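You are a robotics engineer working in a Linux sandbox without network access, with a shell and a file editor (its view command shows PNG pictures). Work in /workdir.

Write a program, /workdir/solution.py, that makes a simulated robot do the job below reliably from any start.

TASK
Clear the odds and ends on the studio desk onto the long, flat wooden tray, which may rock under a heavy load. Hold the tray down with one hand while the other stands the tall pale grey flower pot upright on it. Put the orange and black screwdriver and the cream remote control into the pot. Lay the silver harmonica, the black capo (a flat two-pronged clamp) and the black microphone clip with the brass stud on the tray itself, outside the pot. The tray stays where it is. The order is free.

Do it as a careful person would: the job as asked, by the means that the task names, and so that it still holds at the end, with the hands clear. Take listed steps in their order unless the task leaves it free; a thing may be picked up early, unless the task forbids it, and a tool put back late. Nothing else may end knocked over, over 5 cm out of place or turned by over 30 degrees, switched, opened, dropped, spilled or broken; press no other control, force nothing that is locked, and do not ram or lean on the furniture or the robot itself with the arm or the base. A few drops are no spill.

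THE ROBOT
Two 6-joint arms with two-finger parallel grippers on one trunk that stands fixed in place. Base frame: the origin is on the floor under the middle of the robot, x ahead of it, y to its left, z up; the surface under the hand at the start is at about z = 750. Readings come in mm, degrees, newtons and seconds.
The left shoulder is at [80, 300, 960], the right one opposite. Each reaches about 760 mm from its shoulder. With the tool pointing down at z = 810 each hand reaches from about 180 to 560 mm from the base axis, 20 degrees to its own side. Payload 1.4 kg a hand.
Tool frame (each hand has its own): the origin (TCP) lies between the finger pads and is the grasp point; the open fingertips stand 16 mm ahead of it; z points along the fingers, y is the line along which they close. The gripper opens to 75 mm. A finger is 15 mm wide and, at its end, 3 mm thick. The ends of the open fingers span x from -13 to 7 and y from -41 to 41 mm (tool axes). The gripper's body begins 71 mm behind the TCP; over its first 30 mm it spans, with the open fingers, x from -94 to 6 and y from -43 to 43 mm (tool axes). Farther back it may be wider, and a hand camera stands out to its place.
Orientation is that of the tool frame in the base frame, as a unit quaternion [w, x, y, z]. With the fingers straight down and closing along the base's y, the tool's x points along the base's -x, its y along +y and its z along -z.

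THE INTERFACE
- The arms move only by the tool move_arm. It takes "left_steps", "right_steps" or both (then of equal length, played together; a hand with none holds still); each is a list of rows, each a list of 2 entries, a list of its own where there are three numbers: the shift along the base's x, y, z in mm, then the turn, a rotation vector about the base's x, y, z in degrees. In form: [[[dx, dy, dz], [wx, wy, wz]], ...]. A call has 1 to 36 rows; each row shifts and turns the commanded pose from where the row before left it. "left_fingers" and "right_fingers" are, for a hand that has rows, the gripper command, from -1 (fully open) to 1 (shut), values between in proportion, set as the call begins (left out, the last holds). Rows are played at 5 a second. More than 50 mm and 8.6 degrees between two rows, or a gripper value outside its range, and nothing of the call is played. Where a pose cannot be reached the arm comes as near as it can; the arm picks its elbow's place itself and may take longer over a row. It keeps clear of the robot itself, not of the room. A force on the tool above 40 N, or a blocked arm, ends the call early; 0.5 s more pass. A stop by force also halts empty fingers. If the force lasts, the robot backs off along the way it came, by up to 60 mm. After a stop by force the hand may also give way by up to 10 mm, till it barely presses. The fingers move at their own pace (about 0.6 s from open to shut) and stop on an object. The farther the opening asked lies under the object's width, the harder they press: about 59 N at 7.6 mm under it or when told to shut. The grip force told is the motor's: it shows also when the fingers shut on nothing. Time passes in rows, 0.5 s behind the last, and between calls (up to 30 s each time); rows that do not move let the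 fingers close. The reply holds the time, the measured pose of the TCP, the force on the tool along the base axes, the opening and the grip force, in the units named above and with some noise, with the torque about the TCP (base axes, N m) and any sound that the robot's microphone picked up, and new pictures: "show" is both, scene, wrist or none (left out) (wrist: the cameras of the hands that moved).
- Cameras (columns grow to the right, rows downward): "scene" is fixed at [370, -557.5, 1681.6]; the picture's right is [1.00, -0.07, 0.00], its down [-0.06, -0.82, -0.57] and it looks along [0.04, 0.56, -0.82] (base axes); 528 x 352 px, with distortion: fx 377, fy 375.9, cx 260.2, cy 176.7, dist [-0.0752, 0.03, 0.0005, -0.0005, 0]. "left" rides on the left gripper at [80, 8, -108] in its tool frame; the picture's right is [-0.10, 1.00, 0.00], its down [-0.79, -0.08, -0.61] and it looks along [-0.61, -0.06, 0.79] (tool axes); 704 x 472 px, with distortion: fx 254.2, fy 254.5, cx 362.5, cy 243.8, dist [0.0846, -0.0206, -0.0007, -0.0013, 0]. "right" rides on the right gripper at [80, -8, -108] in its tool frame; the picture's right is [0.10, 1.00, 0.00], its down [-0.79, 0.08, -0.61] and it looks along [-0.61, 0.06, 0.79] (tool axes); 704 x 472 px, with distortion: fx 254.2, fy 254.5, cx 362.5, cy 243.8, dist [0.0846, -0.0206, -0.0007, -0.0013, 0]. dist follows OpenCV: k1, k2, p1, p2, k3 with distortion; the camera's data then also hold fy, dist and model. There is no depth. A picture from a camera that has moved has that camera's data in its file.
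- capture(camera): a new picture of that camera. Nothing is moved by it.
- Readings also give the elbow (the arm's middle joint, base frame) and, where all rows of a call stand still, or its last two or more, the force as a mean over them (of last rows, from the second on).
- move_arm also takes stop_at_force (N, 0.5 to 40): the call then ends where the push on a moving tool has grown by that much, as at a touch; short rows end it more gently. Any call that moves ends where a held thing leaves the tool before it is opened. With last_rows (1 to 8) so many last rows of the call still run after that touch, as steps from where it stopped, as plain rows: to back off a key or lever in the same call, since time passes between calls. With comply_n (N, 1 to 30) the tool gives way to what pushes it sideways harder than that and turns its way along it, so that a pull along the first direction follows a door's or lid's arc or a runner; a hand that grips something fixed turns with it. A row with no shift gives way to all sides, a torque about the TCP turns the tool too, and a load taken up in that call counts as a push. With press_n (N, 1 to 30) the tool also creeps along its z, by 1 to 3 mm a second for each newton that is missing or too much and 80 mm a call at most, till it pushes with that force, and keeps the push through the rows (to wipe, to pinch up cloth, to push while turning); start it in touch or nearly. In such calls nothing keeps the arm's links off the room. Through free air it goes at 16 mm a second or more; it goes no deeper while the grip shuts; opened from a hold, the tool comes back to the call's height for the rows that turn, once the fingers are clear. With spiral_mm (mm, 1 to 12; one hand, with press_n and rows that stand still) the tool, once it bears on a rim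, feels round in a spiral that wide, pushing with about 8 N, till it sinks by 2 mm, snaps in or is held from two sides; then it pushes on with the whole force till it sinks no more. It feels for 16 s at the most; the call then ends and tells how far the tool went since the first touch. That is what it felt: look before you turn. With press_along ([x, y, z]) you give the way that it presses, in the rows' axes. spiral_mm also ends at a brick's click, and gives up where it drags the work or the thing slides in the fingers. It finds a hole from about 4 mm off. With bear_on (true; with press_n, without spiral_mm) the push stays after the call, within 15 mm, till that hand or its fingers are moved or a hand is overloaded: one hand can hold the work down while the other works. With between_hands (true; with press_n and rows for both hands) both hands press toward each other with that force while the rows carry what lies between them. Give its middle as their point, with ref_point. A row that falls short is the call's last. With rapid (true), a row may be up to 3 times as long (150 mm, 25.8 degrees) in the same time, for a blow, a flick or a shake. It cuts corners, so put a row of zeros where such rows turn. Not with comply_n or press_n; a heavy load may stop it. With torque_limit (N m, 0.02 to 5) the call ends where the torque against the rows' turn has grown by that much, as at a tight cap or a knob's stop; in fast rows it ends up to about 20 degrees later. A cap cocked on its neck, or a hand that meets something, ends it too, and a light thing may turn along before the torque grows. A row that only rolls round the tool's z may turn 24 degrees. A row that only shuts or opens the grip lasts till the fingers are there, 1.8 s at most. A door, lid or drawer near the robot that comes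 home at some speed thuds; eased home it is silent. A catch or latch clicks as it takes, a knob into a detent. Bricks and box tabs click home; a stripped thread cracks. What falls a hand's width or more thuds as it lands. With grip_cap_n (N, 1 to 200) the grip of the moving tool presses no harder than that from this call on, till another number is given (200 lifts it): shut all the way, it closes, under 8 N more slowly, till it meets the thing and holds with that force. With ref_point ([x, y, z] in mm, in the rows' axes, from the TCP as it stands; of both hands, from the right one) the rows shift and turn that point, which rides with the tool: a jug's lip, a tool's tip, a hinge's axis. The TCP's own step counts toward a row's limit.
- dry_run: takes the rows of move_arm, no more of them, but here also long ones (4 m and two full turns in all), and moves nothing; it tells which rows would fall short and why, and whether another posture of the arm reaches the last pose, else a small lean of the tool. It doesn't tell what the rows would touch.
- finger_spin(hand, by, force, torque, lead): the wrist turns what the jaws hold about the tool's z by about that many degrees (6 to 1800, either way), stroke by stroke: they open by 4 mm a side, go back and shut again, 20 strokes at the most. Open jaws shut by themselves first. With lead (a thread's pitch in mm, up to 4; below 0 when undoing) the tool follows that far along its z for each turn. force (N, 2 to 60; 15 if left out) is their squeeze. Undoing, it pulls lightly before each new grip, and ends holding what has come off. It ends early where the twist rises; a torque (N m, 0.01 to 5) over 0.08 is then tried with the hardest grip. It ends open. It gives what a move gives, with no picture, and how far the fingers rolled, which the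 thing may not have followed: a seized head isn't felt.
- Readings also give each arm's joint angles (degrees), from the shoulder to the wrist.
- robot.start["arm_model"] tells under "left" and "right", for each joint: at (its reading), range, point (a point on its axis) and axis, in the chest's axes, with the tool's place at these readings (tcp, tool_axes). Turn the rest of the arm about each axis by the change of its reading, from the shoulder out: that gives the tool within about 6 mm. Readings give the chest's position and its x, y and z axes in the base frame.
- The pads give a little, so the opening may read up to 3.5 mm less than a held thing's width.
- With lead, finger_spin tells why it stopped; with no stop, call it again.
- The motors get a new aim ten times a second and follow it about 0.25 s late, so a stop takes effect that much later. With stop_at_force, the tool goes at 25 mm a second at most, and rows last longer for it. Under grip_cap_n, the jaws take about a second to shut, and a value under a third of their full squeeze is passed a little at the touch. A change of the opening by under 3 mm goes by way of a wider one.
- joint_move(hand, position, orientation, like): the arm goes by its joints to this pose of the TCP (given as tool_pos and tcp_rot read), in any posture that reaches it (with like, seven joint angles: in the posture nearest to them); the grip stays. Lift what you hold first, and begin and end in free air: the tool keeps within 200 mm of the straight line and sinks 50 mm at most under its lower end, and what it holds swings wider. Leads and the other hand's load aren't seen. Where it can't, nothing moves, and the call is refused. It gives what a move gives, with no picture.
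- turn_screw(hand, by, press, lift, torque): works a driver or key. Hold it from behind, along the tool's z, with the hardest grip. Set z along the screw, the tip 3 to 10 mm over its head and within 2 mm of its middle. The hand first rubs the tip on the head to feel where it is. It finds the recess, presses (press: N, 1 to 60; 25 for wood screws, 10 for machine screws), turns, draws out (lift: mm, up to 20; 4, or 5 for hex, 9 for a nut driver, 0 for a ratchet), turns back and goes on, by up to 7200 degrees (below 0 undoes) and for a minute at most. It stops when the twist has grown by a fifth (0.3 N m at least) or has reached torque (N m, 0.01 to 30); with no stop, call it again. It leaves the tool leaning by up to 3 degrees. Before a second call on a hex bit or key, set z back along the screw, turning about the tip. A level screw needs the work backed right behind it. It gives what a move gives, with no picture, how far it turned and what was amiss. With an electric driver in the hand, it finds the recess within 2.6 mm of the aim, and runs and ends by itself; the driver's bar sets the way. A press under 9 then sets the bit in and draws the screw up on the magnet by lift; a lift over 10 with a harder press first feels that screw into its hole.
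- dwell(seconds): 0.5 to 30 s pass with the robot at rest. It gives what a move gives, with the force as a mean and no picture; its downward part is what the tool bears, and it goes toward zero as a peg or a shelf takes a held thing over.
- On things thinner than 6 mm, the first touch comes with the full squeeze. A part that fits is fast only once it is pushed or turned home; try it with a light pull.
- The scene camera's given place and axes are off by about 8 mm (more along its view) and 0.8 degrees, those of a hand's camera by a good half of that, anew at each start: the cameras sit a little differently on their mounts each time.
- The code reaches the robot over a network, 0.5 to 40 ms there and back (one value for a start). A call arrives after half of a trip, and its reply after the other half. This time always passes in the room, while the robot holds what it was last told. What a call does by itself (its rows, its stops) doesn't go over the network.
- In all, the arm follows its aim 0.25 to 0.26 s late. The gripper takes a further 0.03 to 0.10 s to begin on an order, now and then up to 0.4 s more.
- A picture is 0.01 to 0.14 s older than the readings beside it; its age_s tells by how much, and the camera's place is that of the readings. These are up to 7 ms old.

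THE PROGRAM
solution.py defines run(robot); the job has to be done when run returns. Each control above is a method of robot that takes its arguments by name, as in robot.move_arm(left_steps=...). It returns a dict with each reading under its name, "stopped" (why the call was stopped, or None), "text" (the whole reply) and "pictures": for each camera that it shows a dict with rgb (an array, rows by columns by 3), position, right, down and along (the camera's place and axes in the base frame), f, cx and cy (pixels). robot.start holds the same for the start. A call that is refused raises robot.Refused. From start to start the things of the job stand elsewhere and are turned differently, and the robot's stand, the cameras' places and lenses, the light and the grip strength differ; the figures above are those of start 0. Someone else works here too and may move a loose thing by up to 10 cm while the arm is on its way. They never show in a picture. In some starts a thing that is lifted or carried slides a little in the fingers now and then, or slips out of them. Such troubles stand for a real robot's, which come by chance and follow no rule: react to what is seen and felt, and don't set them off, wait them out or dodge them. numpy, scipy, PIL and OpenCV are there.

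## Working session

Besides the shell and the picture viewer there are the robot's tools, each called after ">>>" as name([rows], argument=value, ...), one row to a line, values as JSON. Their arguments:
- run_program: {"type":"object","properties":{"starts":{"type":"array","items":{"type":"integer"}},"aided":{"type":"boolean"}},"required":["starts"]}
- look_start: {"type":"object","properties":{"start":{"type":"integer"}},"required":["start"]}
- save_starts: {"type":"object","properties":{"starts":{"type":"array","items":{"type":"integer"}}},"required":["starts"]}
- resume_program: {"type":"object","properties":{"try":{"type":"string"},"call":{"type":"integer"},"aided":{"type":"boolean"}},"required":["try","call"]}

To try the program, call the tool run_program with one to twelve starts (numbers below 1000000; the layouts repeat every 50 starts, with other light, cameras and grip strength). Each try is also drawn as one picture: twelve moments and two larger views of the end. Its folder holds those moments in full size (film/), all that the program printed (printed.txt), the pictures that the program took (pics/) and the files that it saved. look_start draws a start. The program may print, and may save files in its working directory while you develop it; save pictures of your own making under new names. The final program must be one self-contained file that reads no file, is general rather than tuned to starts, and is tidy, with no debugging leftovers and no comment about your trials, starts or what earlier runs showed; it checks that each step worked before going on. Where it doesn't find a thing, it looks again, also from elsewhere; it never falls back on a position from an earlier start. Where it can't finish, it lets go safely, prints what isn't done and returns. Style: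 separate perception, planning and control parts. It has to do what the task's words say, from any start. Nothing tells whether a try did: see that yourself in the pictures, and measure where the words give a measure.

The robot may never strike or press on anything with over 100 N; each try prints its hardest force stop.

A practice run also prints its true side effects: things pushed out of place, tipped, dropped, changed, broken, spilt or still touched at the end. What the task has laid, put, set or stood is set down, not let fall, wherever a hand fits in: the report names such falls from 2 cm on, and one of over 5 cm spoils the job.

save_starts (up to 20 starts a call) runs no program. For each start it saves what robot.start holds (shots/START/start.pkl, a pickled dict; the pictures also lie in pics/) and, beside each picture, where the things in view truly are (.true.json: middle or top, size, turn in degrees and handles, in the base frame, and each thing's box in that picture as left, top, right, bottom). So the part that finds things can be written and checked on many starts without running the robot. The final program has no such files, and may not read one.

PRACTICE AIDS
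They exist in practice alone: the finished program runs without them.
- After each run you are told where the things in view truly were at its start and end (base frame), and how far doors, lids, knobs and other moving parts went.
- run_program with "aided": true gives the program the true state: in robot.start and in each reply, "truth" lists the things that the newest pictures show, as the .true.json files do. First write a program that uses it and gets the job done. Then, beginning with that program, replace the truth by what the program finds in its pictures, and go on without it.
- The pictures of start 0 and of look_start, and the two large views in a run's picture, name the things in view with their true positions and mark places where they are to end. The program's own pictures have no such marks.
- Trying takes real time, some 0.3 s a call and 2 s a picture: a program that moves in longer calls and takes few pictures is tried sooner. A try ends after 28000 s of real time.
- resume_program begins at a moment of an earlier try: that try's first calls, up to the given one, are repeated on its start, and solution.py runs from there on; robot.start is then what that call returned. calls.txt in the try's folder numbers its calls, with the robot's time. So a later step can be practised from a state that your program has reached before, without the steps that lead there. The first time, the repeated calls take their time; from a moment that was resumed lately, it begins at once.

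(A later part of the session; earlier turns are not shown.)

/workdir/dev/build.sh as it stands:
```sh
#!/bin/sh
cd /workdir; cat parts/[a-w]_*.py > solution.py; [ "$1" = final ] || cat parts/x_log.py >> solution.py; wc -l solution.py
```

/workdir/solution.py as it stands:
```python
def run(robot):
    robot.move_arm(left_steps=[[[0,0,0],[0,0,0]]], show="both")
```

```bash
cd /workdir; sh dev/build.sh final; cp solution.py dev/final_034.py; python -m pyflakes solution.py 2>/dev/null; grep -n -i -E "debug|trial|pickle|open\(|imread|imwrite|todo|start [0-9]" solution.py; tail -8 solution.py
```

```text
1950 solution.py
371:            trials = random.multivariate_normal(mean, cov, 400)
372:            errors, T = np.c_[np.zeros((400, 2)), trials[:, 3:], np.zeros(400)], flat_pose(trials[:, :3])
373:            score = -0.3 * ((trials[:, 3:] / scale[3:]) ** 2).sum(1)
378:            best = trials[np.argsort(-score)[:40]]
708:                trial = thing.at(thing.place + step * way)
709:                trial.quality = agreement(sights, trial)
710:                thing = trial if trial.quality > thing.quality else thing
740:            trials = centre + box_corners(*[step * np.arange(-4, 5)] * 3)
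741:            fine = rim_scores(sight, trials, step - 0.5)
742:            centre = trials[np.argmax(fine)]
                self.try_to(self.park, arm)


def run(robot):
    job = Job(robot)
    job.work()
    undone = [name for name in ONTO_TRAY + INTO_POT if not job.is_done(name)]
    print("Not done: " + ", ".join(undone) if undone else "All is done.")
```

>>> run_program(starts=[150,151,152,153,154,155,156,157,158,159,161,162])

```text
start 150: the program ran to its end; ended at 412 s after 132 calls; force stops 0; side effects: none; picture: runs/034_start150/film.png
truly, at the start (base frame, mm): capo middle [524.0, -48.0, 756.0], turned -90.0 degrees; keyboard tray middle [400.0, -10.0, 757.0], turned -90.0 degrees; flower pot middle [570.0, -170.0, 843.0], turned -90.0 degrees; cross screwdriver middle [530.0, 100.0, 765.0], turned -90.0 degrees; remote control middle [351.0, -301.0, 755.0], turned -3.0 degrees; harmonica middle [335.0, 269.0, 760.0], turned -90.0 degrees; microphone clip middle [528.0, 252.0, 765.0], turned -96.0 degrees; stop key middle [421.0, -323.0, 779.0], slid to -0.0 (shut 0.0, open 3.0); play key middle [421.0, -351.0, 779.0], slid to -0.0 (shut 0.0, open 3.0); fifth c mini keyboard key middle [381.0, 320.0, 767.0], turned to -0.0 degrees (shut 0.0, open 3.0); fourth a sharp mini keyboard key middle [398.0, 347.0, 773.0], turned to -0.0 degrees (shut 0.0, open 3.0); fourth b mini keyboard key middle [379.0, 338.0, 767.0], turned to -0.0 degrees (shut 0.0, open 3.0); solo key middle [472.0, -323.0, 779.0], slid to -0.0 (shut 0.0, open 3.0); record key middle [421.0, -379.0, 779.0], slid to -0.0 (shut 0.0, open 3.0); fourth g sharp mini keyboard key middle [399.0, 365.0, 773.0], turned to -0.0 degrees (shut 0.0, open 3.0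); fourth a mini keyboard key middle [376.0, 357.0, 767.0], turned to -0.0 degrees (shut 0.0, open 3.0)
truly, at the end (base frame, mm): capo middle [420.0, 20.0, 764.0], turned 7.0 degrees; keyboard tray middle [397.0, -10.0, 757.0], turned -91.0 degrees; flower pot middle [420.0, -118.0, 851.0], turned -75.0 degrees; cross screwdriver middle [404.0, -134.0, 862.0], turned -28.0 degrees; harmonica middle [404.0, 180.0, 768.0], turned 1.0 degrees; microphone clip middle [412.0, 103.0, 773.0], turned -94.0 degrees; fourth b mini keyboard key middle [379.0, 338.0, 767.0], turned to -0.0 degrees (shut 0.0, open 3.0); fifth c mini keyboard key middle [381.0, 320.0, 767.0], turned to -0.0 degrees (shut 0.0, open 3.0); fourth a mini keyboard key middle [376.0, 357.0, 767.0], turned to -0.0 degrees (shut 0.0, open 3.0); fourth a sharp mini keyboard key middle [398.0, 347.0, 773.0], turned to -0.0 degrees (shut 0.0, open 3.0); fourth g mini keyboard key middle [376.0, 375.0, 767.0], turned to -0.0 degrees (shut 0.0, open 3.0); fourth g sharp mini keyboard key middle [399.0, 365.0, 773.0], turned to -0.0 degrees (shut 0.0, open 3.0); fourth f mini keyboard key middle [381.0, 394.0, 767.0], turned to -0.0 degrees (shut 0.0, open 3.0); fourth f sharp mini keyboard key middle [400.0, 383.0, 773.0], turned to -0.0 degrees (shut 0.0, open 3.0); fourth e mini keyboard key middle [381.0, 409.0, 767.0], turned to -0.0 degrees (shut 0.0, open 3.0); fourth d sharp mini keyboard key middle [401.0, 419.0, 773.0], turned to -0.0 degrees (shut 0.0, open 3.0)
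truly, parts that move: stop key slides from 0 (shut) to 3 (open) mm: -0 at the start, -0 to -0 on the way, -0 at the end; play key slides from 0 (shut) to 3 (open) mm: -0 at the start, -0 to -0 on the way, -0 at the end; fifth c mini keyboard key turns from 0 (shut) to 3 (open) degrees: -0 at the start, -0 to -0 on the way, -0 at the end; fourth a sharp mini keyboard key turns from 0 (shut) to 3 (open) degrees: -0 at the start, -0 to -0 on the way, -0 at the end; fourth b mini keyboard key turns from 0 (shut) to 3 (open) degrees: -0 at the start, -0 to -0 on the way, -0 at the end; solo key slides from 0 (shut) to 3 (open) mm: -0 at the start, -0 to -0 on the way, -0 at the end; record key slides from 0 (shut) to 3 (open) mm: -0 at the start, -0 to -0 on the way, -0 at the end; fourth g sharp mini keyboard key turns from 0 (shut) to 3 (open) degrees: -0 at the start, -0 to -0 on the way, -0 at the end
Setback: stopped in row 4 (left hand): the held thing left the tool; the commanded pose is now the measured one
Setback: the fingers did not shut on the remote
All is done.

start 151: the program ran to its end; ended at 328 s after 106 calls; force stops 0; side effects: none; picture: runs/034_start151/film.png
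truly, at the start (base frame, mm): capo middle [574.0, -98.0, 756.0], turned -90.0 degrees; keyboard tray middle [450.0, -60.0, 757.0], turned -90.0 degrees; flower pot middle [620.0, -220.0, 843.0], turned -90.0 degrees; cross screwdriver middle [580.0, 50.0, 765.0], turned -90.0 degrees; remote control middle [374.0, -350.0, 755.0], turned 170.0 degrees; harmonica middle [389.0, 202.0, 760.0], turned 162.0 degrees; microphone clip middle [500.0, 202.0, 765.0], turned -90.0 degrees; fourth a mini keyboard key middle [426.0, 307.0, 767.0], turned to -0.0 degrees (shut 0.0, open 3.0); fourth b mini keyboard key middle [429.0, 288.0, 767.0], turned to -0.0 degrees (shut 0.0, open 3.0); fourth a sharp mini keyboard key middle [448.0, 297.0, 773.0], turned to -0.0 degrees (shut 0.0, open 3.0); fourth g sharp mini keyboard key middle [449.0, 315.0, 773.0], turned to -0.0 degrees (shut 0.0, open 3.0); fourth g mini keyboard key middle [426.0, 325.0, 767.0], turned to -0.0 degrees (shut 0.0, open 3.0); fifth c mini keyboard key middle [431.0, 270.0, 767.0], turned to -0.0 degrees (shut 0.0, open 3.0); fourth f sharp mini keyboard key middle [450.0, 333.0, 773.0], turned to -0.0 degrees (shut 0.0, open 3.0); fourth f mini keyboard key middle [431.0, 344.0, 767.0], turned to -0.0 degrees (shut 0.0, open 3.0); fourth e mini keyboard key middle [431.0, 359.0, 767.0], turned to -0.0 degrees (shut 0.0, open 3.0)
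truly, at the end (base frame, mm): capo middle [461.0, -7.0, 764.0], turned -90.0 degrees; keyboard tray middle [450.0, -60.0, 757.0], turned -90.0 degrees; flower pot middle [466.0, -169.0, 851.0], turned -78.0 degrees; cross screwdriver middle [459.0, -157.0, 860.0], turned -123.0 degrees; harmonica middle [450.0, 132.0, 768.0], turned 175.0 degrees; microphone clip middle [448.0, 74.0, 773.0], turned -90.0 degrees; fourth g mini keyboard key middle [426.0, 325.0, 767.0], turned to -0.0 degrees (shut 0.0, open 3.0); fourth a mini keyboard key middle [426.0, 307.0, 767.0], turned to -0.0 degrees (shut 0.0, open 3.0); fourth f mini keyboard key middle [431.0, 344.0, 767.0], turned to -0.0 degrees (shut 0.0, open 3.0); fourth e mini keyboard key middle [431.0, 359.0, 767.0], turned to -0.0 degrees (shut 0.0, open 3.0); fourth b mini keyboard key middle [429.0, 288.0, 767.0], turned to -0.0 degrees (shut 0.0, open 3.0); fourth d mini keyboard key middle [428.0, 379.0, 767.0], turned to -0.0 degrees (shut 0.0, open 3.0); fifth c mini keyboard key middle [431.0, 270.0, 767.0], turned to -0.0 degrees (shut 0.0, open 3.0); fourth g sharp mini keyboard key middle [449.0, 315.0, 773.0], turned to -0.0 degrees (shut 0.0, open 3.0); fourth f sharp mini keyboard key middle [450.0, 333.0, 773.0], turned to -0.0 degrees (shut 0.0, open 3.0); fourth a sharp mini keyboard key middle [448.0, 297.0, 773.0], turned to -0.0 degrees (shut 0.0, open 3.0)
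truly, parts that move: fourth a mini keyboard key turns from 0 (shut) to 3 (open) degrees: -0 at the start, -0 to -0 on the way, -0 at the end; fourth b mini keyboard key turns from 0 (shut) to 3 (open) degrees: -0 at the start, -0 to -0 on the way, -0 at the end; fourth a sharp mini keyboard key turns from 0 (shut) to 3 (open) degrees: -0 at the start, -0 to -0 on the way, -0 at the end; fourth g sharp mini keyboard key turns from 0 (shut) to 3 (open) degrees: -0 at the start, -0 to -0 on the way, -0 at the end; fourth g mini keyboard key turns from 0 (shut) to 3 (open) degrees: -0 at the start, -0 to -0 on the way, -0 at the end; fifth c mini keyboard key turns from 0 (shut) to 3 (open) degrees: -0 at the start, -0 to -0 on the way, -0 at the end; fourth f sharp mini keyboard key turns from 0 (shut) to 3 (open) degrees: -0 at the start, -0 to -0 on the way, -0 at the end; fourth f mini keyboard key turns from 0 (shut) to 3 (open) degrees: -0 at the start, -0 to -0 on the way, -0 at the end
All is done.

start 152: the program ran to its end; ended at 318 s after 107 calls; force stops 0; side effects: none; picture: runs/034_start152/film.png
truly, at the start (base frame, mm): capo middle [524.0, 2.0, 756.0], turned -90.0 degrees; keyboard tray middle [400.0, 40.0, 757.0], turned -90.0 degrees; flower pot middle [570.0, -120.0, 843.0], turned -90.0 degrees; cross screwdriver middle [530.0, 150.0, 765.0], turned -90.0 degrees; remote control middle [328.0, -377.0, 755.0], turned -171.0 degrees; harmonica middle [354.0, 311.0, 760.0], turned -174.0 degrees; microphone clip middle [459.0, 309.0, 765.0], turned 179.0 degrees; play key middle [421.0, -301.0, 779.0], slid to -0.0 (shut 0.0, open 3.0); record key middle [421.0, -329.0, 779.0], slid to -0.0 (shut 0.0, open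 3.0); stop key middle [421.0, -273.0, 779.0], slid to -0.0 (shut 0.0, open 3.0); arm key middle [472.0, -301.0, 779.0], slid to -0.0 (shut 0.0, open 3.0); rewind key middle [472.0, -329.0, 779.0], slid to -0.0 (shut 0.0, open 3.0); solo key middle [472.0, -273.0, 779.0], slid to -0.0 (shut 0.0, open 3.0); transport controller middle [465.0, -285.0, 763.0], turned -90.0 degrees; fifth c mini keyboard key middle [381.0, 370.0, 767.0], turned to -0.0 degrees (shut 0.0, open 3.0); fourth a sharp mini keyboard key middle [398.0, 397.0, 773.0], turned to -0.0 degrees (shut 0.0, open 3.0)
truly, at the end (base frame, mm): capo middle [405.0, 85.0, 764.0], turned -91.0 degrees; keyboard tray middle [402.0, 40.0, 757.0], turned -90.0 degrees; flower pot middle [415.0, -63.0, 851.0], turned -70.0 degrees; cross screwdriver middle [409.0, -57.0, 850.0], turned -73.0 degrees; harmonica middle [413.0, 230.0, 768.0], turned -174.0 degrees; microphone clip middle [419.0, 172.0, 773.0], turned -178.0 degrees; fifth c mini keyboard key middle [381.0, 370.0, 767.0], turned to -0.0 degrees (shut 0.0, open 3.0); fourth b mini keyboard key middle [379.0, 388.0, 767.0], turned to -0.0 degrees (shut 0.0, open 3.0); fourth a mini keyboard key middle [376.0, 407.0, 767.0], turned to -0.0 degrees (shut 0.0, open 3.0); fourth a sharp mini keyboard key middle [398.0, 397.0, 773.0], turned to -0.0 degrees (shut 0.0, open 3.0); fourth g mini keyboard key middle [376.0, 425.0, 767.0], turned to -0.0 degrees (shut 0.0, open 3.0); fourth g sharp mini keyboard key middle [399.0, 415.0, 773.0], turned to -0.0 degrees (shut 0.0, open 3.0); fourth f sharp mini keyboard key middle [400.0, 433.0, 773.0], turned to -0.0 degrees (shut 0.0, open 3.0); fourth f mini keyboard key middle [381.0, 444.0, 767.0], turned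 to -0.0 degrees (shut 0.0, open 3.0); fourth e mini keyboard key middle [381.0, 459.0, 767.0], turned to -0.0 degrees (shut 0.0, open 3.0); fourth d sharp mini keyboard key middle [401.0, 469.0, 773.0], turned to -0.0 degrees (shut 0.0, open 3.0)
truly, parts that move: play key slides from 0 (shut) to 3 (open) mm: -0 at the start, -0 to -0 on the way, -0 at the end; record key slides from 0 (shut) to 3 (open) mm: -0 at the start, -0 to -0 on the way, -0 at the end; stop key slides from 0 (shut) to 3 (open) mm: -0 at the start, -0 to -0 on the way, -0 at the end; arm key slides from 0 (shut) to 3 (open) mm: -0 at the start, -0 to -0 on the way, -0 at the end; rewind key slides from 0 (shut) to 3 (open) mm: -0 at the start, -0 to -0 on the way, -0 at the end; solo key slides from 0 (shut) to 3 (open) mm: -0 at the start, -0 to -0 on the way, -0 at the end; fifth c mini keyboard key turns from 0 (shut) to 3 (open) degrees: -0 at the start, -0 to -0 on the way, -0 at the end; fourth a sharp mini keyboard key turns from 0 (shut) to 3 (open) degrees: -0 at the start, -0 to -0 on the way, -0 at the end
All is done.

start 153: the program ran to its end; ended at 325 s after 104 calls; force stops 0; side effects: none; picture: runs/034_start153/film.png
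truly, at the start (base frame, mm): capo middle [574.0, -48.0, 756.0], turned -90.0 degrees; keyboard tray middle [450.0, -10.0, 757.0], turned -90.0 degrees; flower pot middle [620.0, -170.0, 843.0], turned -90.0 degrees; cross screwdriver middle [587.0, 115.0, 765.0], turned 87.0 degrees; remote control middle [387.0, -307.0, 755.0], turned 3.0 degrees; harmonica middle [385.0, 269.0, 760.0], turned -90.0 degrees; microphone clip middle [500.0, 252.0, 765.0], turned -90.0 degrees; fifth c mini keyboard key middle [431.0, 320.0, 767.0], turned to -0.0 degrees (shut 0.0, open 3.0); fourth b mini keyboard key middle [429.0, 338.0, 767.0], turned to -0.0 degrees (shut 0.0, open 3.0); stop key middle [471.0, -323.0, 779.0], slid to -0.0 (shut 0.0, open 3.0); fourth a sharp mini keyboard key middle [448.0, 347.0, 773.0], turned to -0.0 degrees (shut 0.0, open 3.0); fourth a mini keyboard key middle [426.0, 357.0, 767.0], turned to -0.0 degrees (shut 0.0, open 3.0); play key middle [471.0, -351.0, 779.0], slid to -0.0 (shut 0.0, open 3.0); fourth g sharp mini keyboard key middle [449.0, 365.0, 773.0], turned to -0.0 degrees (shut 0.0, open 3.0); fourth g mini keyboard key middle [426.0, 375.0, 767.0], turned to -0.0 degrees (shut 0.0, open 3.0); fourth f sharp mini keyboard key middle [450.0, 383.0, 773.0], turned to -0.0 degrees (shut 0.0, open 3.0)
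truly, at the end (base frame, mm): capo middle [476.0, 45.0, 764.0], turned -91.0 degrees; keyboard tray middle [450.0, -10.0, 757.0], turned -90.0 degrees; flower pot middle [465.0, -124.0, 851.0], turned -80.0 degrees; cross screwdriver middle [455.0, -117.0, 858.0], turned -93.0 degrees; harmonica middle [456.0, 181.0, 768.0], turned 0.0 degrees; microphone clip middle [460.0, 124.0, 773.0], turned -92.0 degrees; fourth b mini keyboard key middle [429.0, 338.0, 767.0], turned to -0.0 degrees (shut 0.0, open 3.0); fourth a mini keyboard key middle [426.0, 357.0, 767.0], turned to -0.0 degrees (shut 0.0, open 3.0); fifth c mini keyboard key middle [431.0, 320.0, 767.0], turned to -0.0 degrees (shut 0.0, open 3.0); fourth g mini keyboard key middle [426.0, 375.0, 767.0], turned to -0.0 degrees (shut 0.0, open 3.0); fourth a sharp mini keyboard key middle [448.0, 347.0, 773.0], turned to -0.0 degrees (shut 0.0, open 3.0); fourth f mini keyboard key middle [431.0, 394.0, 767.0], turned to -0.0 degrees (shut 0.0, open 3.0); fourth g sharp mini keyboard key middle [449.0, 365.0, 773.0], turned to -0.0 degrees (shut 0.0, open 3.0); fourth f sharp mini keyboard key middle [450.0, 383.0, 773.0], turned to -0.0 degrees (shut 0.0, open 3.0); fourth e mini keyboard key middle [431.0, 409.0, 767.0], turned to -0.0 degrees (shut 0.0, open 3.0); fourth d mini keyboard key middle [428.0, 429.0, 767.0], turned to -0.0 degrees (shut 0.0, open 3.0)
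truly, parts that move: fifth c mini keyboard key turns from 0 (shut) to 3 (open) degrees: -0 at the start, -0 to -0 on the way, -0 at the end; fourth b mini keyboard key turns from 0 (shut) to 3 (open) degrees: -0 at the start, -0 to -0 on the way, -0 at the end; stop key slides from 0 (shut) to 3 (open) mm: -0 at the start, -0 to -0 on the way, -0 at the end; fourth a sharp mini keyboard key turns from 0 (shut) to 3 (open) degrees: -0 at the start, -0 to -0 on the way, -0 at the end; fourth a mini keyboard key turns from 0 (shut) to 3 (open) degrees: -0 at the start, -0 to -0 on the way, -0 at the end; play key slides from 0 (shut) to 3 (open) mm: -0 at the start, -0 to -0 on the way, -0 at the end; fourth g sharp mini keyboard key turns from 0 (shut) to 3 (open) degrees: -0 at the start, -0 to -0 on the way, -0 at the end; fourth g mini keyboard key turns from 0 (shut) to 3 (open) degrees: -0 at the start, -0 to -0 on the way, -0 at the end
All is done.

start 154: the program ran to its end; ended at 314 s after 102 calls; force stops 0; side effects: none; picture: runs/034_start154/film.png
truly, at the start (base frame, mm): capo middle [624.0, 2.0, 756.0], turned -90.0 degrees; keyboard tray middle [500.0, 40.0, 757.0], turned -90.0 degrees; flower pot middle [670.0, -120.0, 843.0], turned -90.0 degrees; cross screwdriver middle [630.0, 150.0, 765.0], turned -90.0 degrees; remote control middle [450.0, -255.0, 755.0], turned 4.0 degrees; harmonica middle [448.0, 293.0, 760.0], turned 178.0 degrees; microphone clip middle [550.0, 302.0, 765.0], turned -90.0 degrees; fifth c mini keyboard key middle [481.0, 370.0, 767.0], turned to -0.0 degrees (shut 0.0, open 3.0); play key middle [521.0, -301.0, 779.0], slid to -0.0 (shut 0.0, open 3.0); stop key middle [521.0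, -273.0, 779.0], slid to -0.0 (shut 0.0, open 3.0); record key middle [521.0, -329.0, 779.0], slid to -0.0 (shut 0.0, open 3.0); fourth b mini keyboard key middle [479.0, 388.0, 767.0], turned to -0.0 degrees (shut 0.0, open 3.0); fourth a mini keyboard key middle [476.0, 407.0, 767.0], turned to -0.0 degrees (shut 0.0, open 3.0); fourth a sharp mini keyboard key middle [498.0, 397.0, 773.0], turned to -0.0 degrees (shut 0.0, open 3.0); fourth g mini keyboard key middle [476.0, 425.0, 767.0], turned to -0.0 degrees (shut 0.0, open 3.0); fourth g sharp mini keyboard key middle [499.0, 415.0, 773.0], turned to -0.0 degrees (shut 0.0, open 3.0)
truly, at the end (base frame, mm): capo middle [503.0, 91.0, 764.0], turned -90.0 degrees; keyboard tray middle [500.0, 40.0, 757.0], turned -90.0 degrees; flower pot middle [505.0, -72.0, 851.0], turned -56.0 degrees; cross screwdriver middle [498.0, -81.0, 863.0], turned 139.0 degrees; harmonica middle [494.0, 233.0, 772.0], turned 180.0 degrees; microphone clip middle [515.0, 171.0, 773.0], turned -90.0 degrees; fifth c mini keyboard key middle [481.0, 370.0, 767.0], turned to -0.0 degrees (shut 0.0, open 3.0); fourth b mini keyboard key middle [479.0, 388.0, 767.0], turned to -0.0 degrees (shut 0.0, open 3.0); fourth a mini keyboard key middle [476.0, 407.0, 767.0], turned to -0.0 degrees (shut 0.0, open 3.0); fourth g mini keyboard key middle [476.0, 425.0, 767.0], turned to -0.0 degrees (shut 0.0, open 3.0); third c piano key middle [364.0, 325.0, 669.0], turned to -0.0 degrees (shut 0.0, open 4.0); second b piano key middle [364.0, 346.0, 669.0], turned to -0.0 degrees (shut 0.0, open 4.0); third d piano key middle [356.0, 300.0, 668.0], turned to -0.0 degrees (shut 0.0, open 4.0); fourth a sharp mini keyboard key middle [498.0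, 397.0, 773.0], turned to -0.0 degrees (shut 0.0, open 3.0); third c sharp piano key middle [406.0, 312.0, 682.0], turned to -0.0 degrees (shut 0.0, open 4.0); second a piano key middle [356.0, 371.0, 668.0], turned to -0.0 degrees (shut 0.0, open 4.0)
truly, parts that move: fifth c mini keyboard key turns from 0 (shut) to 3 (open) degrees: -0 at the start, -0 to -0 on the way, -0 at the end; play key slides from 0 (shut) to 3 (open) mm: -0 at the start, -0 to -0 on the way, -0 at the end; stop key slides from 0 (shut) to 3 (open) mm: -0 at the start, -0 to -0 on the way, -0 at the end; record key slides from 0 (shut) to 3 (open) mm: -0 at the start, -0 to -0 on the way, -0 at the end; fourth b mini keyboard key turns from 0 (shut) to 3 (open) degrees: -0 at the start, -0 to -0 on the way, -0 at the end; fourth a mini keyboard key turns from 0 (shut) to 3 (open) degrees: -0 at the start, -0 to -0 on the way, -0 at the end; fourth a sharp mini keyboard key turns from 0 (shut) to 3 (open) degrees: -0 at the start, -0 to -0 on the way, -0 at the end; fourth g mini keyboard key turns from 0 (shut) to 3 (open) degrees: -0 at the start, -0 to -0 on the way, -0 at the end
All is done.

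start 155: the program ran to its end; ended at 325 s after 109 calls; force stops 0; side effects: none; picture: runs/034_start155/film.png
truly, at the start (base frame, mm): capo middle [574.0, -48.0, 756.0], turned -90.0 degrees; keyboard tray middle [450.0, -10.0, 757.0], turned -90.0 degrees; flower pot middle [620.0, -170.0, 843.0], turned -90.0 degrees; cross screwdriver middle [580.0, 100.0, 765.0], turned -90.0 degrees; remote control middle [378.0, -395.0, 755.0], turned 6.0 degrees; harmonica middle [385.0, 269.0, 760.0], turned -90.0 degrees; microphone clip middle [500.0, 252.0, 765.0], turned -90.0 degrees; fifth c mini keyboard key middle [431.0, 320.0, 767.0], turned to -0.0 degrees (shut 0.0, open 3.0); fourth b mini keyboard key middle [429.0, 338.0, 767.0], turned to -0.0 degrees (shut 0.0, open 3.0); stop key middle [471.0, -323.0, 779.0], slid to -0.0 (shut 0.0, open 3.0); fourth a sharp mini keyboard key middle [448.0, 347.0, 773.0], turned to -0.0 degrees (shut 0.0, open 3.0); fourth a mini keyboard key middle [426.0, 357.0, 767.0], turned to -0.0 degrees (shut 0.0, open 3.0); play key middle [471.0, -351.0, 779.0], slid to -0.0 (shut 0.0, open 3.0); fourth g sharp mini keyboard key middle [449.0, 365.0, 773.0], turned to -0.0 degrees (shut 0.0, open 3.0); fourth g mini keyboard key middle [426.0, 375.0, 767.0], turned to -0.0 degrees (shut 0.0, open 3.0); fourth f sharp mini keyboard key middle [450.0, 383.0, 773.0], turned to -0.0 degrees (shut 0.0, open 3.0)
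truly, at the end (base frame, mm): capo middle [451.0, 43.0, 764.0], turned -90.0 degrees; keyboard tray middle [450.0, -10.0, 757.0], turned -90.0 degrees; flower pot middle [465.0, -125.0, 851.0], turned -81.0 degrees; cross screwdriver middle [460.0, -130.0, 863.0], turned 138.0 degrees; harmonica middle [460.0, 179.0, 768.0], turned 1.0 degrees; microphone clip middle [492.0, 127.0, 773.0], turned -87.0 degrees; fourth b mini keyboard key middle [429.0, 338.0, 767.0], turned to -0.0 degrees (shut 0.0, open 3.0); fourth a mini keyboard key middle [426.0, 357.0, 767.0], turned to -0.0 degrees (shut 0.0, open 3.0); fifth c mini keyboard key middle [431.0, 320.0, 767.0], turned to -0.0 degrees (shut 0.0, open 3.0); fourth g mini keyboard key middle [426.0, 375.0, 767.0], turned to -0.0 degrees (shut 0.0, open 3.0); fourth a sharp mini keyboard key middle [448.0, 347.0, 773.0], turned to -0.0 degrees (shut 0.0, open 3.0); fourth f mini keyboard key middle [431.0, 394.0, 767.0], turned to -0.0 degrees (shut 0.0, open 3.0); fourth g sharp mini keyboard key middle [449.0, 365.0, 773.0], turned to -0.0 degrees (shut 0.0, open 3.0); fourth f sharp mini keyboard key middle [450.0, 383.0, 773.0], turned to -0.0 degrees (shut 0.0, open 3.0); fourth e mini keyboard key middle [431.0, 409.0, 767.0], turned to -0.0 degrees (shut 0.0, open 3.0); fourth d mini keyboard key middle [428.0, 429.0, 767.0], turned to -0.0 degrees (shut 0.0, open 3.0)
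truly, parts that move: fifth c mini keyboard key turns from 0 (shut) to 3 (open) degrees: -0 at the start, -0 to -0 on the way, -0 at the end; fourth b mini keyboard key turns from 0 (shut) to 3 (open) degrees: -0 at the start, -0 to -0 on the way, -0 at the end; stop key slides from 0 (shut) to 3 (open) mm: -0 at the start, -0 to -0 on the way, -0 at the end; fourth a sharp mini keyboard key turns from 0 (shut) to 3 (open) degrees: -0 at the start, -0 to -0 on the way, -0 at the end; fourth a mini keyboard key turns from 0 (shut) to 3 (open) degrees: -0 at the start, -0 to -0 on the way, -0 at the end; play key slides from 0 (shut) to 3 (open) mm: -0 at the start, -0 to -0 on the way, -0 at the end; fourth g sharp mini keyboard key turns from 0 (shut) to 3 (open) degrees: -0 at the start, -0 to -0 on the way, -0 at the end; fourth g mini keyboard key turns from 0 (shut) to 3 (open) degrees: -0 at the start, -0 to -0 on the way, -0 at the end
All is done.

start 156: the program ran to its end; ended at 331 s after 107 calls; force stops 0; side effects: none; picture: runs/034_start156/film.png
truly, at the start (base frame, mm): capo middle [574.0, -98.0, 756.0], turned -90.0 degrees; keyboard tray middle [450.0, -60.0, 757.0], turned -90.0 degrees; flower pot middle [620.0, -220.0, 843.0], turned -90.0 degrees; cross screwdriver middle [577.0, 56.0, 765.0], turned -87.0 degrees; remote control middle [386.0, -351.0, 755.0], turned 164.0 degrees; harmonica middle [385.0, 219.0, 760.0], turned -90.0 degrees; microphone clip middle [500.0, 202.0, 765.0], turned -90.0 degrees; fourth a mini keyboard key middle [426.0, 307.0, 767.0], turned to -0.0 degrees (shut 0.0, open 3.0); fourth b mini keyboard key middle [429.0, 288.0, 767.0], turned to -0.0 degrees (shut 0.0, open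 3.0); fourth a sharp mini keyboard key middle [448.0, 297.0, 773.0], turned to -0.0 degrees (shut 0.0, open 3.0); fourth g sharp mini keyboard key middle [449.0, 315.0, 773.0], turned to -0.0 degrees (shut 0.0, open 3.0); fourth g mini keyboard key middle [426.0, 325.0, 767.0], turned to -0.0 degrees (shut 0.0, open 3.0); fifth c mini keyboard key middle [431.0, 270.0, 767.0], turned to -0.0 degrees (shut 0.0, open 3.0); fourth f sharp mini keyboard key middle [450.0, 333.0, 773.0], turned to -0.0 degrees (shut 0.0, open 3.0); fourth f mini keyboard key middle [431.0, 344.0, 767.0], turned to -0.0 degrees (shut 0.0, open 3.0); fourth e mini keyboard key middle [431.0, 359.0, 767.0], turned to -0.0 degrees (shut 0.0, open 3.0)
truly, at the end (base frame, mm): capo middle [455.0, -9.0, 764.0], turned -89.0 degrees; keyboard tray middle [451.0, -60.0, 757.0], turned -90.0 degrees; flower pot middle [481.0, -164.0, 851.0], turned -75.0 degrees; cross screwdriver middle [465.0, -134.0, 861.0], turned -88.0 degrees; harmonica middle [462.0, 129.0, 768.0], turned -1.0 degrees; microphone clip middle [451.0, 76.0, 773.0], turned -90.0 degrees; fourth g mini keyboard key middle [429.0, 324.0, 767.0], turned to -0.0 degrees (shut 0.0, open 3.0); fourth a mini keyboard key middle [429.0, 306.0, 767.0], turned to -0.0 degrees (shut 0.0, open 3.0); fourth f mini keyboard key middle [433.0, 343.0, 767.0], turned to -0.0 degrees (shut 0.0, open 3.0); fourth e mini keyboard key middle [433.0, 359.0, 767.0], turned to -0.0 degrees (shut 0.0, open 3.0); fourth b mini keyboard key middle [432.0, 287.0, 767.0], turned to -0.0 degrees (shut 0.0, open 3.0); fourth d mini keyboard key middle [430.0, 378.0, 767.0], turned to -0.0 degrees (shut 0.0, open 3.0); fourth f sharp mini keyboard key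 middle [452.0, 333.0, 773.0], turned to -0.0 degrees (shut 0.0, open 3.0); fourth g sharp mini keyboard key middle [452.0, 315.0, 773.0], turned to -0.0 degrees (shut 0.0, open 3.0); fifth c mini keyboard key middle [434.0, 270.0, 767.0], turned to -0.0 degrees (shut 0.0, open 3.0); fourth a sharp mini keyboard key middle [451.0, 297.0, 773.0], turned to -0.0 degrees (shut 0.0, open 3.0)
truly, parts that move: fourth a mini keyboard key turns from 0 (shut) to 3 (open) degrees: -0 at the start, -0 to -0 on the way, -0 at the end; fourth b mini keyboard key turns from 0 (shut) to 3 (open) degrees: -0 at the start, -0 to -0 on the way, -0 at the end; fourth a sharp mini keyboard key turns from 0 (shut) to 3 (open) degrees: -0 at the start, -0 to -0 on the way, -0 at the end; fourth g sharp mini keyboard key turns from 0 (shut) to 3 (open) degrees: -0 at the start, -0 to -0 on the way, -0 at the end; fourth g mini keyboard key turns from 0 (shut) to 3 (open) degrees: -0 at the start, -0 to -0 on the way, -0 at the end; fifth c mini keyboard key turns from 0 (shut) to 3 (open) degrees: -0 at the start, -0 to -0 on the way, -0 at the end; fourth f sharp mini keyboard key turns from 0 (shut) to 3 (open) degrees: -0 at the start, -0 to -0 on the way, -0 at the end; fourth f mini keyboard key turns from 0 (shut) to 3 (open) degrees: -0 at the start, -0 to -0 on the way, -0 at the end
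All is done.

start 157: the program ran to its end; ended at 335 s after 109 calls; force stops 0; side effects: none; picture: runs/034_start157/film.png
truly, at the start (base frame, mm): capo middle [574.0, -98.0, 756.0], turned -90.0 degrees; keyboard tray middle [450.0, -60.0, 757.0], turned -90.0 degrees; flower pot middle [619.0, -233.0, 843.0], turned -88.0 degrees; cross screwdriver middle [580.0, 50.0, 765.0], turned -90.0 degrees; remote control middle [372.0, -380.0, 755.0], turned 169.0 degrees; harmonica middle [385.0, 219.0, 760.0], turned -90.0 degrees; microphone clip middle [591.0, 209.0, 765.0], turned -132.0 degrees; fourth a mini keyboard key middle [426.0, 307.0, 767.0], turned to -0.0 degrees (shut 0.0, open 3.0); fourth b mini keyboard key middle [429.0, 288.0, 767.0], turned to -0.0 degrees (shut 0.0, open 3.0); fourth a sharp mini keyboard key middle [448.0, 297.0, 773.0], turned to -0.0 degrees (shut 0.0, open 3.0); fourth g mini keyboard key middle [426.0, 325.0, 767.0], turned to -0.0 degrees (shut 0.0, open 3.0); fourth g sharp mini keyboard key middle [449.0, 315.0, 773.0], turned to -0.0 degrees (shut 0.0, open 3.0); fifth c mini keyboard key middle [431.0, 270.0, 767.0], turned to -0.0 degrees (shut 0.0, open 3.0); fourth f sharp mini keyboard key middle [450.0, 333.0, 773.0], turned to -0.0 degrees (shut 0.0, open 3.0); fourth f mini keyboard key middle [431.0, 344.0, 767.0], turned to -0.0 degrees (shut 0.0, open 3.0); fourth e mini keyboard key middle [431.0, 359.0, 767.0], turned to -0.0 degrees (shut 0.0, open 3.0)
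truly, at the end (base frame, mm): capo middle [461.0, -17.0, 764.0], turned -89.0 degrees; keyboard tray middle [450.0, -60.0, 757.0], turned -90.0 degrees; flower pot middle [467.0, -170.0, 851.0], turned -83.0 degrees; cross screwdriver middle [451.0, -170.0, 862.0], turned 90.0 degrees; harmonica middle [458.0, 130.0, 768.0], turned 0.0 degrees; microphone clip middle [458.0, 65.0, 773.0], turned -180.0 degrees; fourth g mini keyboard key middle [426.0, 325.0, 767.0], turned to -0.0 degrees (shut 0.0, open 3.0); fourth a mini keyboard key middle [426.0, 307.0, 767.0], turned to -0.0 degrees (shut 0.0, open 3.0); fourth f mini keyboard key middle [431.0, 344.0, 767.0], turned to -0.0 degrees (shut 0.0, open 3.0); fourth e mini keyboard key middle [431.0, 359.0, 767.0], turned to -0.0 degrees (shut 0.0, open 3.0); fourth b mini keyboard key middle [429.0, 288.0, 767.0], turned to -0.0 degrees (shut 0.0, open 3.0); fourth d mini keyboard key middle [428.0, 379.0, 767.0], turned to -0.0 degrees (shut 0.0, open 3.0); fifth c mini keyboard key middle [431.0, 270.0, 767.0], turned to -0.0 degrees (shut 0.0, open 3.0); fourth g sharp mini keyboard key middle [449.0, 315.0, 773.0], turned to -0.0 degrees (shut 0.0, open 3.0); fourth f sharp mini keyboard key middle [450.0, 333.0, 773.0], turned to -0.0 degrees (shut 0.0, open 3.0); fourth a sharp mini keyboard key middle [448.0, 297.0, 773.0], turned to -0.0 degrees (shut 0.0, open 3.0)
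truly, parts that move: fourth a mini keyboard key turns from 0 (shut) to 3 (open) degrees: -0 at the start, -0 to -0 on the way, -0 at the end; fourth b mini keyboard key turns from 0 (shut) to 3 (open) degrees: -0 at the start, -0 to -0 on the way, -0 at the end; fourth a sharp mini keyboard key turns from 0 (shut) to 3 (open) degrees: -0 at the start, -0 to -0 on the way, -0 at the end; fourth g mini keyboard key turns from 0 (shut) to 3 (open) degrees: -0 at the start, -0 to -0 on the way, -0 at the end; fourth g sharp mini keyboard key turns from 0 (shut) to 3 (open) degrees: -0 at the start, -0 to -0 on the way, -0 at the end; fifth c mini keyboard key turns from 0 (shut) to 3 (open) degrees: -0 at the start, -0 to -0 on the way, -0 at the end; fourth f sharp mini keyboard key turns from 0 (shut) to 3 (open) degrees: -0 at the start, -0 to -0 on the way, -0 at the end; fourth f mini keyboard key turns from 0 (shut) to 3 (open) degrees: -0 at the start, -0 to -0 on the way, -0 at the end
All is done.

start 158: the program ran to its end; ended at 365 s after 119 calls; force stops 0; side effects: none; picture: runs/034_start158/film.png
truly, at the start (base frame, mm): capo middle [574.0, -98.0, 756.0], turned -90.0 degrees; keyboard tray middle [450.0, -60.0, 757.0], turned -90.0 degrees; flower pot middle [620.0, -220.0, 843.0], turned -90.0 degrees; cross screwdriver middle [580.0, 50.0, 765.0], turned -90.0 degrees; remote control middle [379.0, -391.0, 755.0], turned 153.0 degrees; harmonica middle [385.0, 219.0, 760.0], turned -90.0 degrees; microphone clip middle [606.0, 211.0, 765.0], turned 143.0 degrees; fourth a mini keyboard key middle [426.0, 307.0, 767.0], turned to -0.0 degrees (shut 0.0, open 3.0); fourth b mini keyboard key middle [429.0, 288.0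, 767.0], turned to -0.0 degrees (shut 0.0, open 3.0); fourth g mini keyboard key middle [426.0, 325.0, 767.0], turned to -0.0 degrees (shut 0.0, open 3.0); fourth a sharp mini keyboard key middle [448.0, 297.0, 773.0], turned to -0.0 degrees (shut 0.0, open 3.0); fourth g sharp mini keyboard key middle [449.0, 315.0, 773.0], turned to -0.0 degrees (shut 0.0, open 3.0); fifth c mini keyboard key middle [431.0, 270.0, 767.0], turned to -0.0 degrees (shut 0.0, open 3.0); fourth f sharp mini keyboard key middle [450.0, 333.0, 773.0], turned to -0.0 degrees (shut 0.0, open 3.0); fourth f mini keyboard key middle [431.0, 344.0, 767.0], turned to -0.0 degrees (shut 0.0, open 3.0); fourth e mini keyboard key middle [431.0, 359.0, 767.0], turned to -0.0 degrees (shut 0.0, open 3.0)
truly, at the end (base frame, mm): capo middle [465.0, -22.0, 764.0], turned -91.0 degrees; keyboard tray middle [450.0, -60.0, 757.0], turned -90.0 degrees; flower pot middle [461.0, -172.0, 851.0], turned -84.0 degrees; cross screwdriver middle [468.0, -165.0, 852.0], turned -61.0 degrees; harmonica middle [457.0, 129.0, 768.0], turned 2.0 degrees; microphone clip middle [453.0, 66.0, 773.0], turned 145.0 degrees; fourth g mini keyboard key middle [427.0, 325.0, 767.0], turned to -0.0 degrees (shut 0.0, open 3.0); fourth a mini keyboard key middle [426.0, 307.0, 767.0], turned to -0.0 degrees (shut 0.0, open 3.0); fourth f mini keyboard key middle [431.0, 344.0, 767.0], turned to -0.0 degrees (shut 0.0, open 3.0); fourth e mini keyboard key middle [431.0, 359.0, 767.0], turned to -0.0 degrees (shut 0.0, open 3.0); fourth b mini keyboard key middle [429.0, 288.0, 767.0], turned to -0.0 degrees (shut 0.0, open 3.0); fourth d mini keyboard key middle [428.0, 379.0, 767.0], turned to -0.0 degrees (shut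 0.0, open 3.0); fourth f sharp mini keyboard key middle [450.0, 333.0, 773.0], turned to -0.0 degrees (shut 0.0, open 3.0); fourth g sharp mini keyboard key middle [449.0, 315.0, 773.0], turned to -0.0 degrees (shut 0.0, open 3.0); fifth c mini keyboard key middle [431.0, 270.0, 767.0], turned to -0.0 degrees (shut 0.0, open 3.0); fourth a sharp mini keyboard key middle [449.0, 297.0, 773.0], turned to -0.0 degrees (shut 0.0, open 3.0)
truly, parts that move: fourth a mini keyboard key turns from 0 (shut) to 3 (open) degrees: -0 at the start, -0 to -0 on the way, -0 at the end; fourth b mini keyboard key turns from 0 (shut) to 3 (open) degrees: -0 at the start, -0 to -0 on the way, -0 at the end; fourth g mini keyboard key turns from 0 (shut) to 3 (open) degrees: -0 at the start, -0 to -0 on the way, -0 at the end; fourth a sharp mini keyboard key turns from 0 (shut) to 3 (open) degrees: -0 at the start, -0 to -0 on the way, -0 at the end; fourth g sharp mini keyboard key turns from 0 (shut) to 3 (open) degrees: -0 at the start, -0 to -0 on the way, -0 at the end; fifth c mini keyboard key turns from 0 (shut) to 3 (open) degrees: -0 at the start, -0 to -0 on the way, -0 at the end; fourth f sharp mini keyboard key turns from 0 (shut) to 3 (open) degrees: -0 at the start, -0 to -0 on the way, -0 at the end; fourth f mini keyboard key turns from 0 (shut) to 3 (open) degrees: -0 at the start, -0 to -0 on the way, -0 at the end
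Setback: stopped in row 9 (left hand): the held thing left the tool; the commanded pose is now the measured one
All is done.

start 159: the program ran to its end; ended at 362 s after 126 calls; force stops 0; side effects: none; picture: runs/034_start159/film.png
truly, at the start (base frame, mm): capo middle [524.0, -48.0, 756.0], turned -90.0 degrees; keyboard tray middle [400.0, -10.0, 757.0], turned -90.0 degrees; flower pot middle [570.0, -170.0, 843.0], turned -90.0 degrees; cross screwdriver middle [528.0, 144.0, 765.0], turned 89.0 degrees; remote control middle [335.0, -315.0, 755.0], turned 0.0 degrees; harmonica middle [335.0, 269.0, 760.0], turned -90.0 degrees; microphone clip middle [450.0, 252.0, 765.0], turned -90.0 degrees; stop key middle [421.0, -323.0, 779.0], slid to -0.0 (shut 0.0, open 3.0); play key middle [421.0, -351.0, 779.0], slid to -0.0 (shut 0.0, open 3.0); fifth c mini keyboard key middle [381.0, 320.0, 767.0], turned to -0.0 degrees (shut 0.0, open 3.0); fourth a sharp mini keyboard key middle [398.0, 347.0, 773.0], turned to -0.0 degrees (shut 0.0, open 3.0); fourth b mini keyboard key middle [379.0, 338.0, 767.0], turned to -0.0 degrees (shut 0.0, open 3.0); fourth g sharp mini keyboard key middle [399.0, 365.0, 773.0], turned to -0.0 degrees (shut 0.0, open 3.0); solo key middle [472.0, -323.0, 779.0], slid to -0.0 (shut 0.0, open 3.0); record key middle [421.0, -379.0, 779.0], slid to -0.0 (shut 0.0, open 3.0); fourth a mini keyboard key middle [376.0, 357.0, 767.0], turned to -0.0 degrees (shut 0.0, open 3.0)
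truly, at the end (base frame, mm): capo middle [420.0, 41.0, 764.0], turned -91.0 degrees; keyboard tray middle [401.0, -10.0, 757.0], turned -90.0 degrees; flower pot middle [416.0, -120.0, 851.0], turned -77.0 degrees; cross screwdriver middle [423.0, -126.0, 854.0], turned -139.0 degrees; harmonica middle [410.0, 182.0, 768.0], turned 2.0 degrees; microphone clip middle [410.0, 124.0, 773.0], turned -92.0 degrees; fourth b mini keyboard key middle [379.0, 338.0, 767.0], turned to -0.0 degrees (shut 0.0, open 3.0); fifth c mini keyboard key middle [381.0, 320.0, 767.0], turned to -0.0 degrees (shut 0.0, open 3.0); fourth a mini keyboard key middle [376.0, 357.0, 767.0], turned to -0.0 degrees (shut 0.0, open 3.0); fourth a sharp mini keyboard key middle [399.0, 347.0, 773.0], turned to -0.0 degrees (shut 0.0, open 3.0); fourth g mini keyboard key middle [377.0, 375.0, 767.0], turned to -0.0 degrees (shut 0.0, open 3.0); fourth g sharp mini keyboard key middle [399.0, 365.0, 773.0], turned to -0.0 degrees (shut 0.0, open 3.0); fourth f mini keyboard key middle [381.0, 394.0, 767.0], turned to -0.0 degrees (shut 0.0, open 3.0); fourth f sharp mini keyboard key middle [400.0, 383.0, 773.0], turned to -0.0 degrees (shut 0.0, open 3.0); fourth e mini keyboard key middle [381.0, 409.0, 767.0], turned to -0.0 degrees (shut 0.0, open 3.0); fourth d mini keyboard key middle [379.0, 429.0, 767.0], turned to -0.0 degrees (shut 0.0, open 3.0)
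truly, parts that move: stop key slides from 0 (shut) to 3 (open) mm: -0 at the start, -0 to -0 on the way, -0 at the end; play key slides from 0 (shut) to 3 (open) mm: -0 at the start, -0 to -0 on the way, -0 at the end; fifth c mini keyboard key turns from 0 (shut) to 3 (open) degrees: -0 at the start, -0 to -0 on the way, -0 at the end; fourth a sharp mini keyboard key turns from 0 (shut) to 3 (open) degrees: -0 at the start, -0 to -0 on the way, -0 at the end; fourth b mini keyboard key turns from 0 (shut) to 3 (open) degrees: -0 at the start, -0 to -0 on the way, -0 at the end; fourth g sharp mini keyboard key turns from 0 (shut) to 3 (open) degrees: -0 at the start, -0 to -0 on the way, -0 at the end; solo key slides from 0 (shut) to 3 (open) mm: -0 at the start, -0 to -0 on the way, -0 at the end; record key slides from 0 (shut) to 3 (open) mm: -0 at the start, -0 to -0 on the way, -0 at the end
Setback: stopped in row 12 (right hand): the held thing left the tool; the commanded pose is now the measured one
All is done.

start 161: the program ran to its end; ended at 321 s after 106 calls; force stops 0; side effects: none; picture: runs/034_start161/film.png
truly, at the start (base frame, mm): capo middle [624.0, -48.0, 756.0], turned -90.0 degrees; keyboard tray middle [500.0, -10.0, 757.0], turned -90.0 degrees; flower pot middle [670.0, -170.0, 843.0], turned -90.0 degrees; cross screwdriver middle [624.0, 106.0, 765.0], turned -88.0 degrees; remote control middle [448.0, -345.0, 755.0], turned -174.0 degrees; harmonica middle [435.0, 269.0, 760.0], turned -90.0 degrees; microphone clip middle [550.0, 252.0, 765.0], turned -90.0 degrees; fifth c mini keyboard key middle [481.0, 320.0, 767.0], turned to -0.0 degrees (shut 0.0, open 3.0); fourth b mini keyboard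 key middle [479.0, 338.0, 767.0], turned to -0.0 degrees (shut 0.0, open 3.0); fourth a mini keyboard key middle [476.0, 357.0, 767.0], turned to -0.0 degrees (shut 0.0, open 3.0); fourth a sharp mini keyboard key middle [498.0, 347.0, 773.0], turned to -0.0 degrees (shut 0.0, open 3.0); fourth g mini keyboard key middle [476.0, 375.0, 767.0], turned to -0.0 degrees (shut 0.0, open 3.0); stop key middle [521.0, -323.0, 779.0], slid to -0.0 (shut 0.0, open 3.0); fourth g sharp mini keyboard key middle [499.0, 365.0, 773.0], turned to -0.0 degrees (shut 0.0, open 3.0); play key middle [521.0, -351.0, 779.0], slid to -0.0 (shut 0.0, open 3.0); fourth f mini keyboard key middle [481.0, 394.0, 767.0], turned to -0.0 degrees (shut 0.0, open 3.0)
truly, at the end (base frame, mm): capo middle [528.0, 46.0, 764.0], turned -90.0 degrees; keyboard tray middle [500.0, -10.0, 757.0], turned -90.0 degrees; flower pot middle [510.0, -119.0, 851.0], turned -80.0 degrees; cross screwdriver middle [510.0, -84.0, 864.0], turned -177.0 degrees; harmonica middle [512.0, 180.0, 768.0], turned 1.0 degrees; microphone clip middle [515.0, 122.0, 773.0], turned -92.0 degrees; fourth a mini keyboard key middle [476.0, 357.0, 767.0], turned to -0.0 degrees (shut 0.0, open 3.0); fourth b mini keyboard key middle [479.0, 338.0, 767.0], turned to -0.0 degrees (shut 0.0, open 3.0); fifth c mini keyboard key middle [481.0, 320.0, 767.0], turned to -0.0 degrees (shut 0.0, open 3.0); fourth g mini keyboard key middle [477.0, 375.0, 767.0], turned to -0.0 degrees (shut 0.0, open 3.0); fourth f mini keyboard key middle [481.0, 394.0, 767.0], turned to -0.0 degrees (shut 0.0, open 3.0); fourth a sharp mini keyboard key middle [499.0, 347.0, 773.0], turned to -0.0 degrees (shut 0.0, open 3.0); fourth g sharp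 mini keyboard key middle [499.0, 365.0, 773.0], turned to -0.0 degrees (shut 0.0, open 3.0); fourth e mini keyboard key middle [481.0, 409.0, 767.0], turned to -0.0 degrees (shut 0.0, open 3.0); fourth f sharp mini keyboard key middle [500.0, 383.0, 773.0], turned to -0.0 degrees (shut 0.0, open 3.0); fourth d mini keyboard key middle [478.0, 429.0, 767.0], turned to -0.0 degrees (shut 0.0, open 3.0)
truly, parts that move: fifth c mini keyboard key turns from 0 (shut) to 3 (open) degrees: -0 at the start, -0 to -0 on the way, -0 at the end; fourth b mini keyboard key turns from 0 (shut) to 3 (open) degrees: -0 at the start, -0 to -0 on the way, -0 at the end; fourth a mini keyboard key turns from 0 (shut) to 3 (open) degrees: -0 at the start, -0 to -0 on the way, -0 at the end; fourth a sharp mini keyboard key turns from 0 (shut) to 3 (open) degrees: -0 at the start, -0 to -0 on the way, -0 at the end; fourth g mini keyboard key turns from 0 (shut) to 3 (open) degrees: -0 at the start, -0 to -0 on the way, -0 at the end; stop key slides from 0 (shut) to 3 (open) mm: -0 at the start, -0 to -0 on the way, -0 at the end; fourth g sharp mini keyboard key turns from 0 (shut) to 3 (open) degrees: -0 at the start, -0 to -0 on the way, -0 at the end; play key slides from 0 (shut) to 3 (open) mm: -0 at the start, -0 to -0 on the way, -0 at the end
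All is done.

start 162: the program ran to its end; ended at 310 s after 104 calls; force stops 0; side effects: none; picture: runs/034_start162/film.png
truly, at the start (base frame, mm): capo middle [624.0, -48.0, 756.0], turned -90.0 degrees; keyboard tray middle [500.0, -10.0, 757.0], turned -90.0 degrees; flower pot middle [670.0, -170.0, 843.0], turned -90.0 degrees; cross screwdriver middle [630.0, 100.0, 765.0], turned -90.0 degrees; remote control middle [434.0, -413.0, 755.0], turned 25.0 degrees; harmonica middle [435.0, 269.0, 760.0], turned -90.0 degrees; microphone clip middle [568.0, 263.0, 765.0], turned 179.0 degrees; fifth c mini keyboard key middle [481.0, 320.0, 767.0], turned to -0.0 degrees (shut 0.0, open 3.0); fourth b mini keyboard key middle [479.0, 338.0, 767.0], turned to -0.0 degrees (shut 0.0, open 3.0); fourth a mini keyboard key middle [476.0, 357.0, 767.0], turned to -0.0 degrees (shut 0.0, open 3.0); fourth a sharp mini keyboard key middle [498.0, 347.0, 773.0], turned to -0.0 degrees (shut 0.0, open 3.0); fourth g mini keyboard key middle [476.0, 375.0, 767.0], turned to -0.0 degrees (shut 0.0, open 3.0); stop key middle [521.0, -323.0, 779.0], slid to -0.0 (shut 0.0, open 3.0); fourth g sharp mini keyboard key middle [499.0, 365.0, 773.0], turned to -0.0 degrees (shut 0.0, open 3.0); play key middle [521.0, -351.0, 779.0], slid to -0.0 (shut 0.0, open 3.0); fourth f mini keyboard key middle [481.0, 394.0, 767.0], turned to -0.0 degrees (shut 0.0, open 3.0)
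truly, at the end (base frame, mm): capo middle [526.0, 37.0, 764.0], turned -91.0 degrees; keyboard tray middle [500.0, -10.0, 757.0], turned -90.0 degrees; flower pot middle [515.0, -113.0, 851.0], turned -81.0 degrees; cross screwdriver middle [493.0, -116.0, 858.0], turned -44.0 degrees; harmonica middle [506.0, 180.0, 768.0], turned 0.0 degrees; microphone clip middle [510.0, 114.0, 773.0], turned 175.0 degrees; fourth a mini keyboard key middle [476.0, 357.0, 767.0], turned to -0.0 degrees (shut 0.0, open 3.0); fourth b mini keyboard key middle [479.0, 338.0, 767.0], turned to -0.0 degrees (shut 0.0, open 3.0); fifth c mini keyboard key middle [481.0, 320.0, 767.0], turned to -0.0 degrees (shut 0.0, open 3.0); fourth g mini keyboard key middle [476.0, 375.0, 767.0], turned to -0.0 degrees (shut 0.0, open 3.0); fourth f mini keyboard key middle [481.0, 394.0, 767.0], turned to -0.0 degrees (shut 0.0, open 3.0); fourth a sharp mini keyboard key middle [498.0, 347.0, 773.0], turned to -0.0 degrees (shut 0.0, open 3.0); fourth g sharp mini keyboard key middle [499.0, 365.0, 773.0], turned to -0.0 degrees (shut 0.0, open 3.0); fourth e mini keyboard key middle [481.0, 409.0, 767.0], turned to -0.0 degrees (shut 0.0, open 3.0); fourth f sharp mini keyboard key middle [500.0, 383.0, 773.0], turned to -0.0 degrees (shut 0.0, open 3.0); second a piano key middle [356.0, 321.0, 668.0], turned to -0.0 degrees (shut 0.0, open 4.0)
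truly, parts that move: fifth c mini keyboard key turns from 0 (shut) to 3 (open) degrees: -0 at the start, -0 to -0 on the way, -0 at the end; fourth b mini keyboard key turns from 0 (shut) to 3 (open) degrees: -0 at the start, -0 to -0 on the way, -0 at the end; fourth a mini keyboard key turns from 0 (shut) to 3 (open) degrees: -0 at the start, -0 to -0 on the way, -0 at the end; fourth a sharp mini keyboard key turns from 0 (shut) to 3 (open) degrees: -0 at the start, -0 to -0 on the way, -0 at the end; fourth g mini keyboard key turns from 0 (shut) to 3 (open) degrees: -0 at the start, -0 to -0 on the way, -0 at the end; stop key slides from 0 (shut) to 3 (open) mm: -0 at the start, -0 to -0 on the way, -0 at the end; fourth g sharp mini keyboard key turns from 0 (shut) to 3 (open) degrees: -0 at the start, -0 to -0 on the way, -0 at the end; play key slides from 0 (shut) to 3 (open) mm: -0 at the start, -0 to -0 on the way, -0 at the end
All is done.
```

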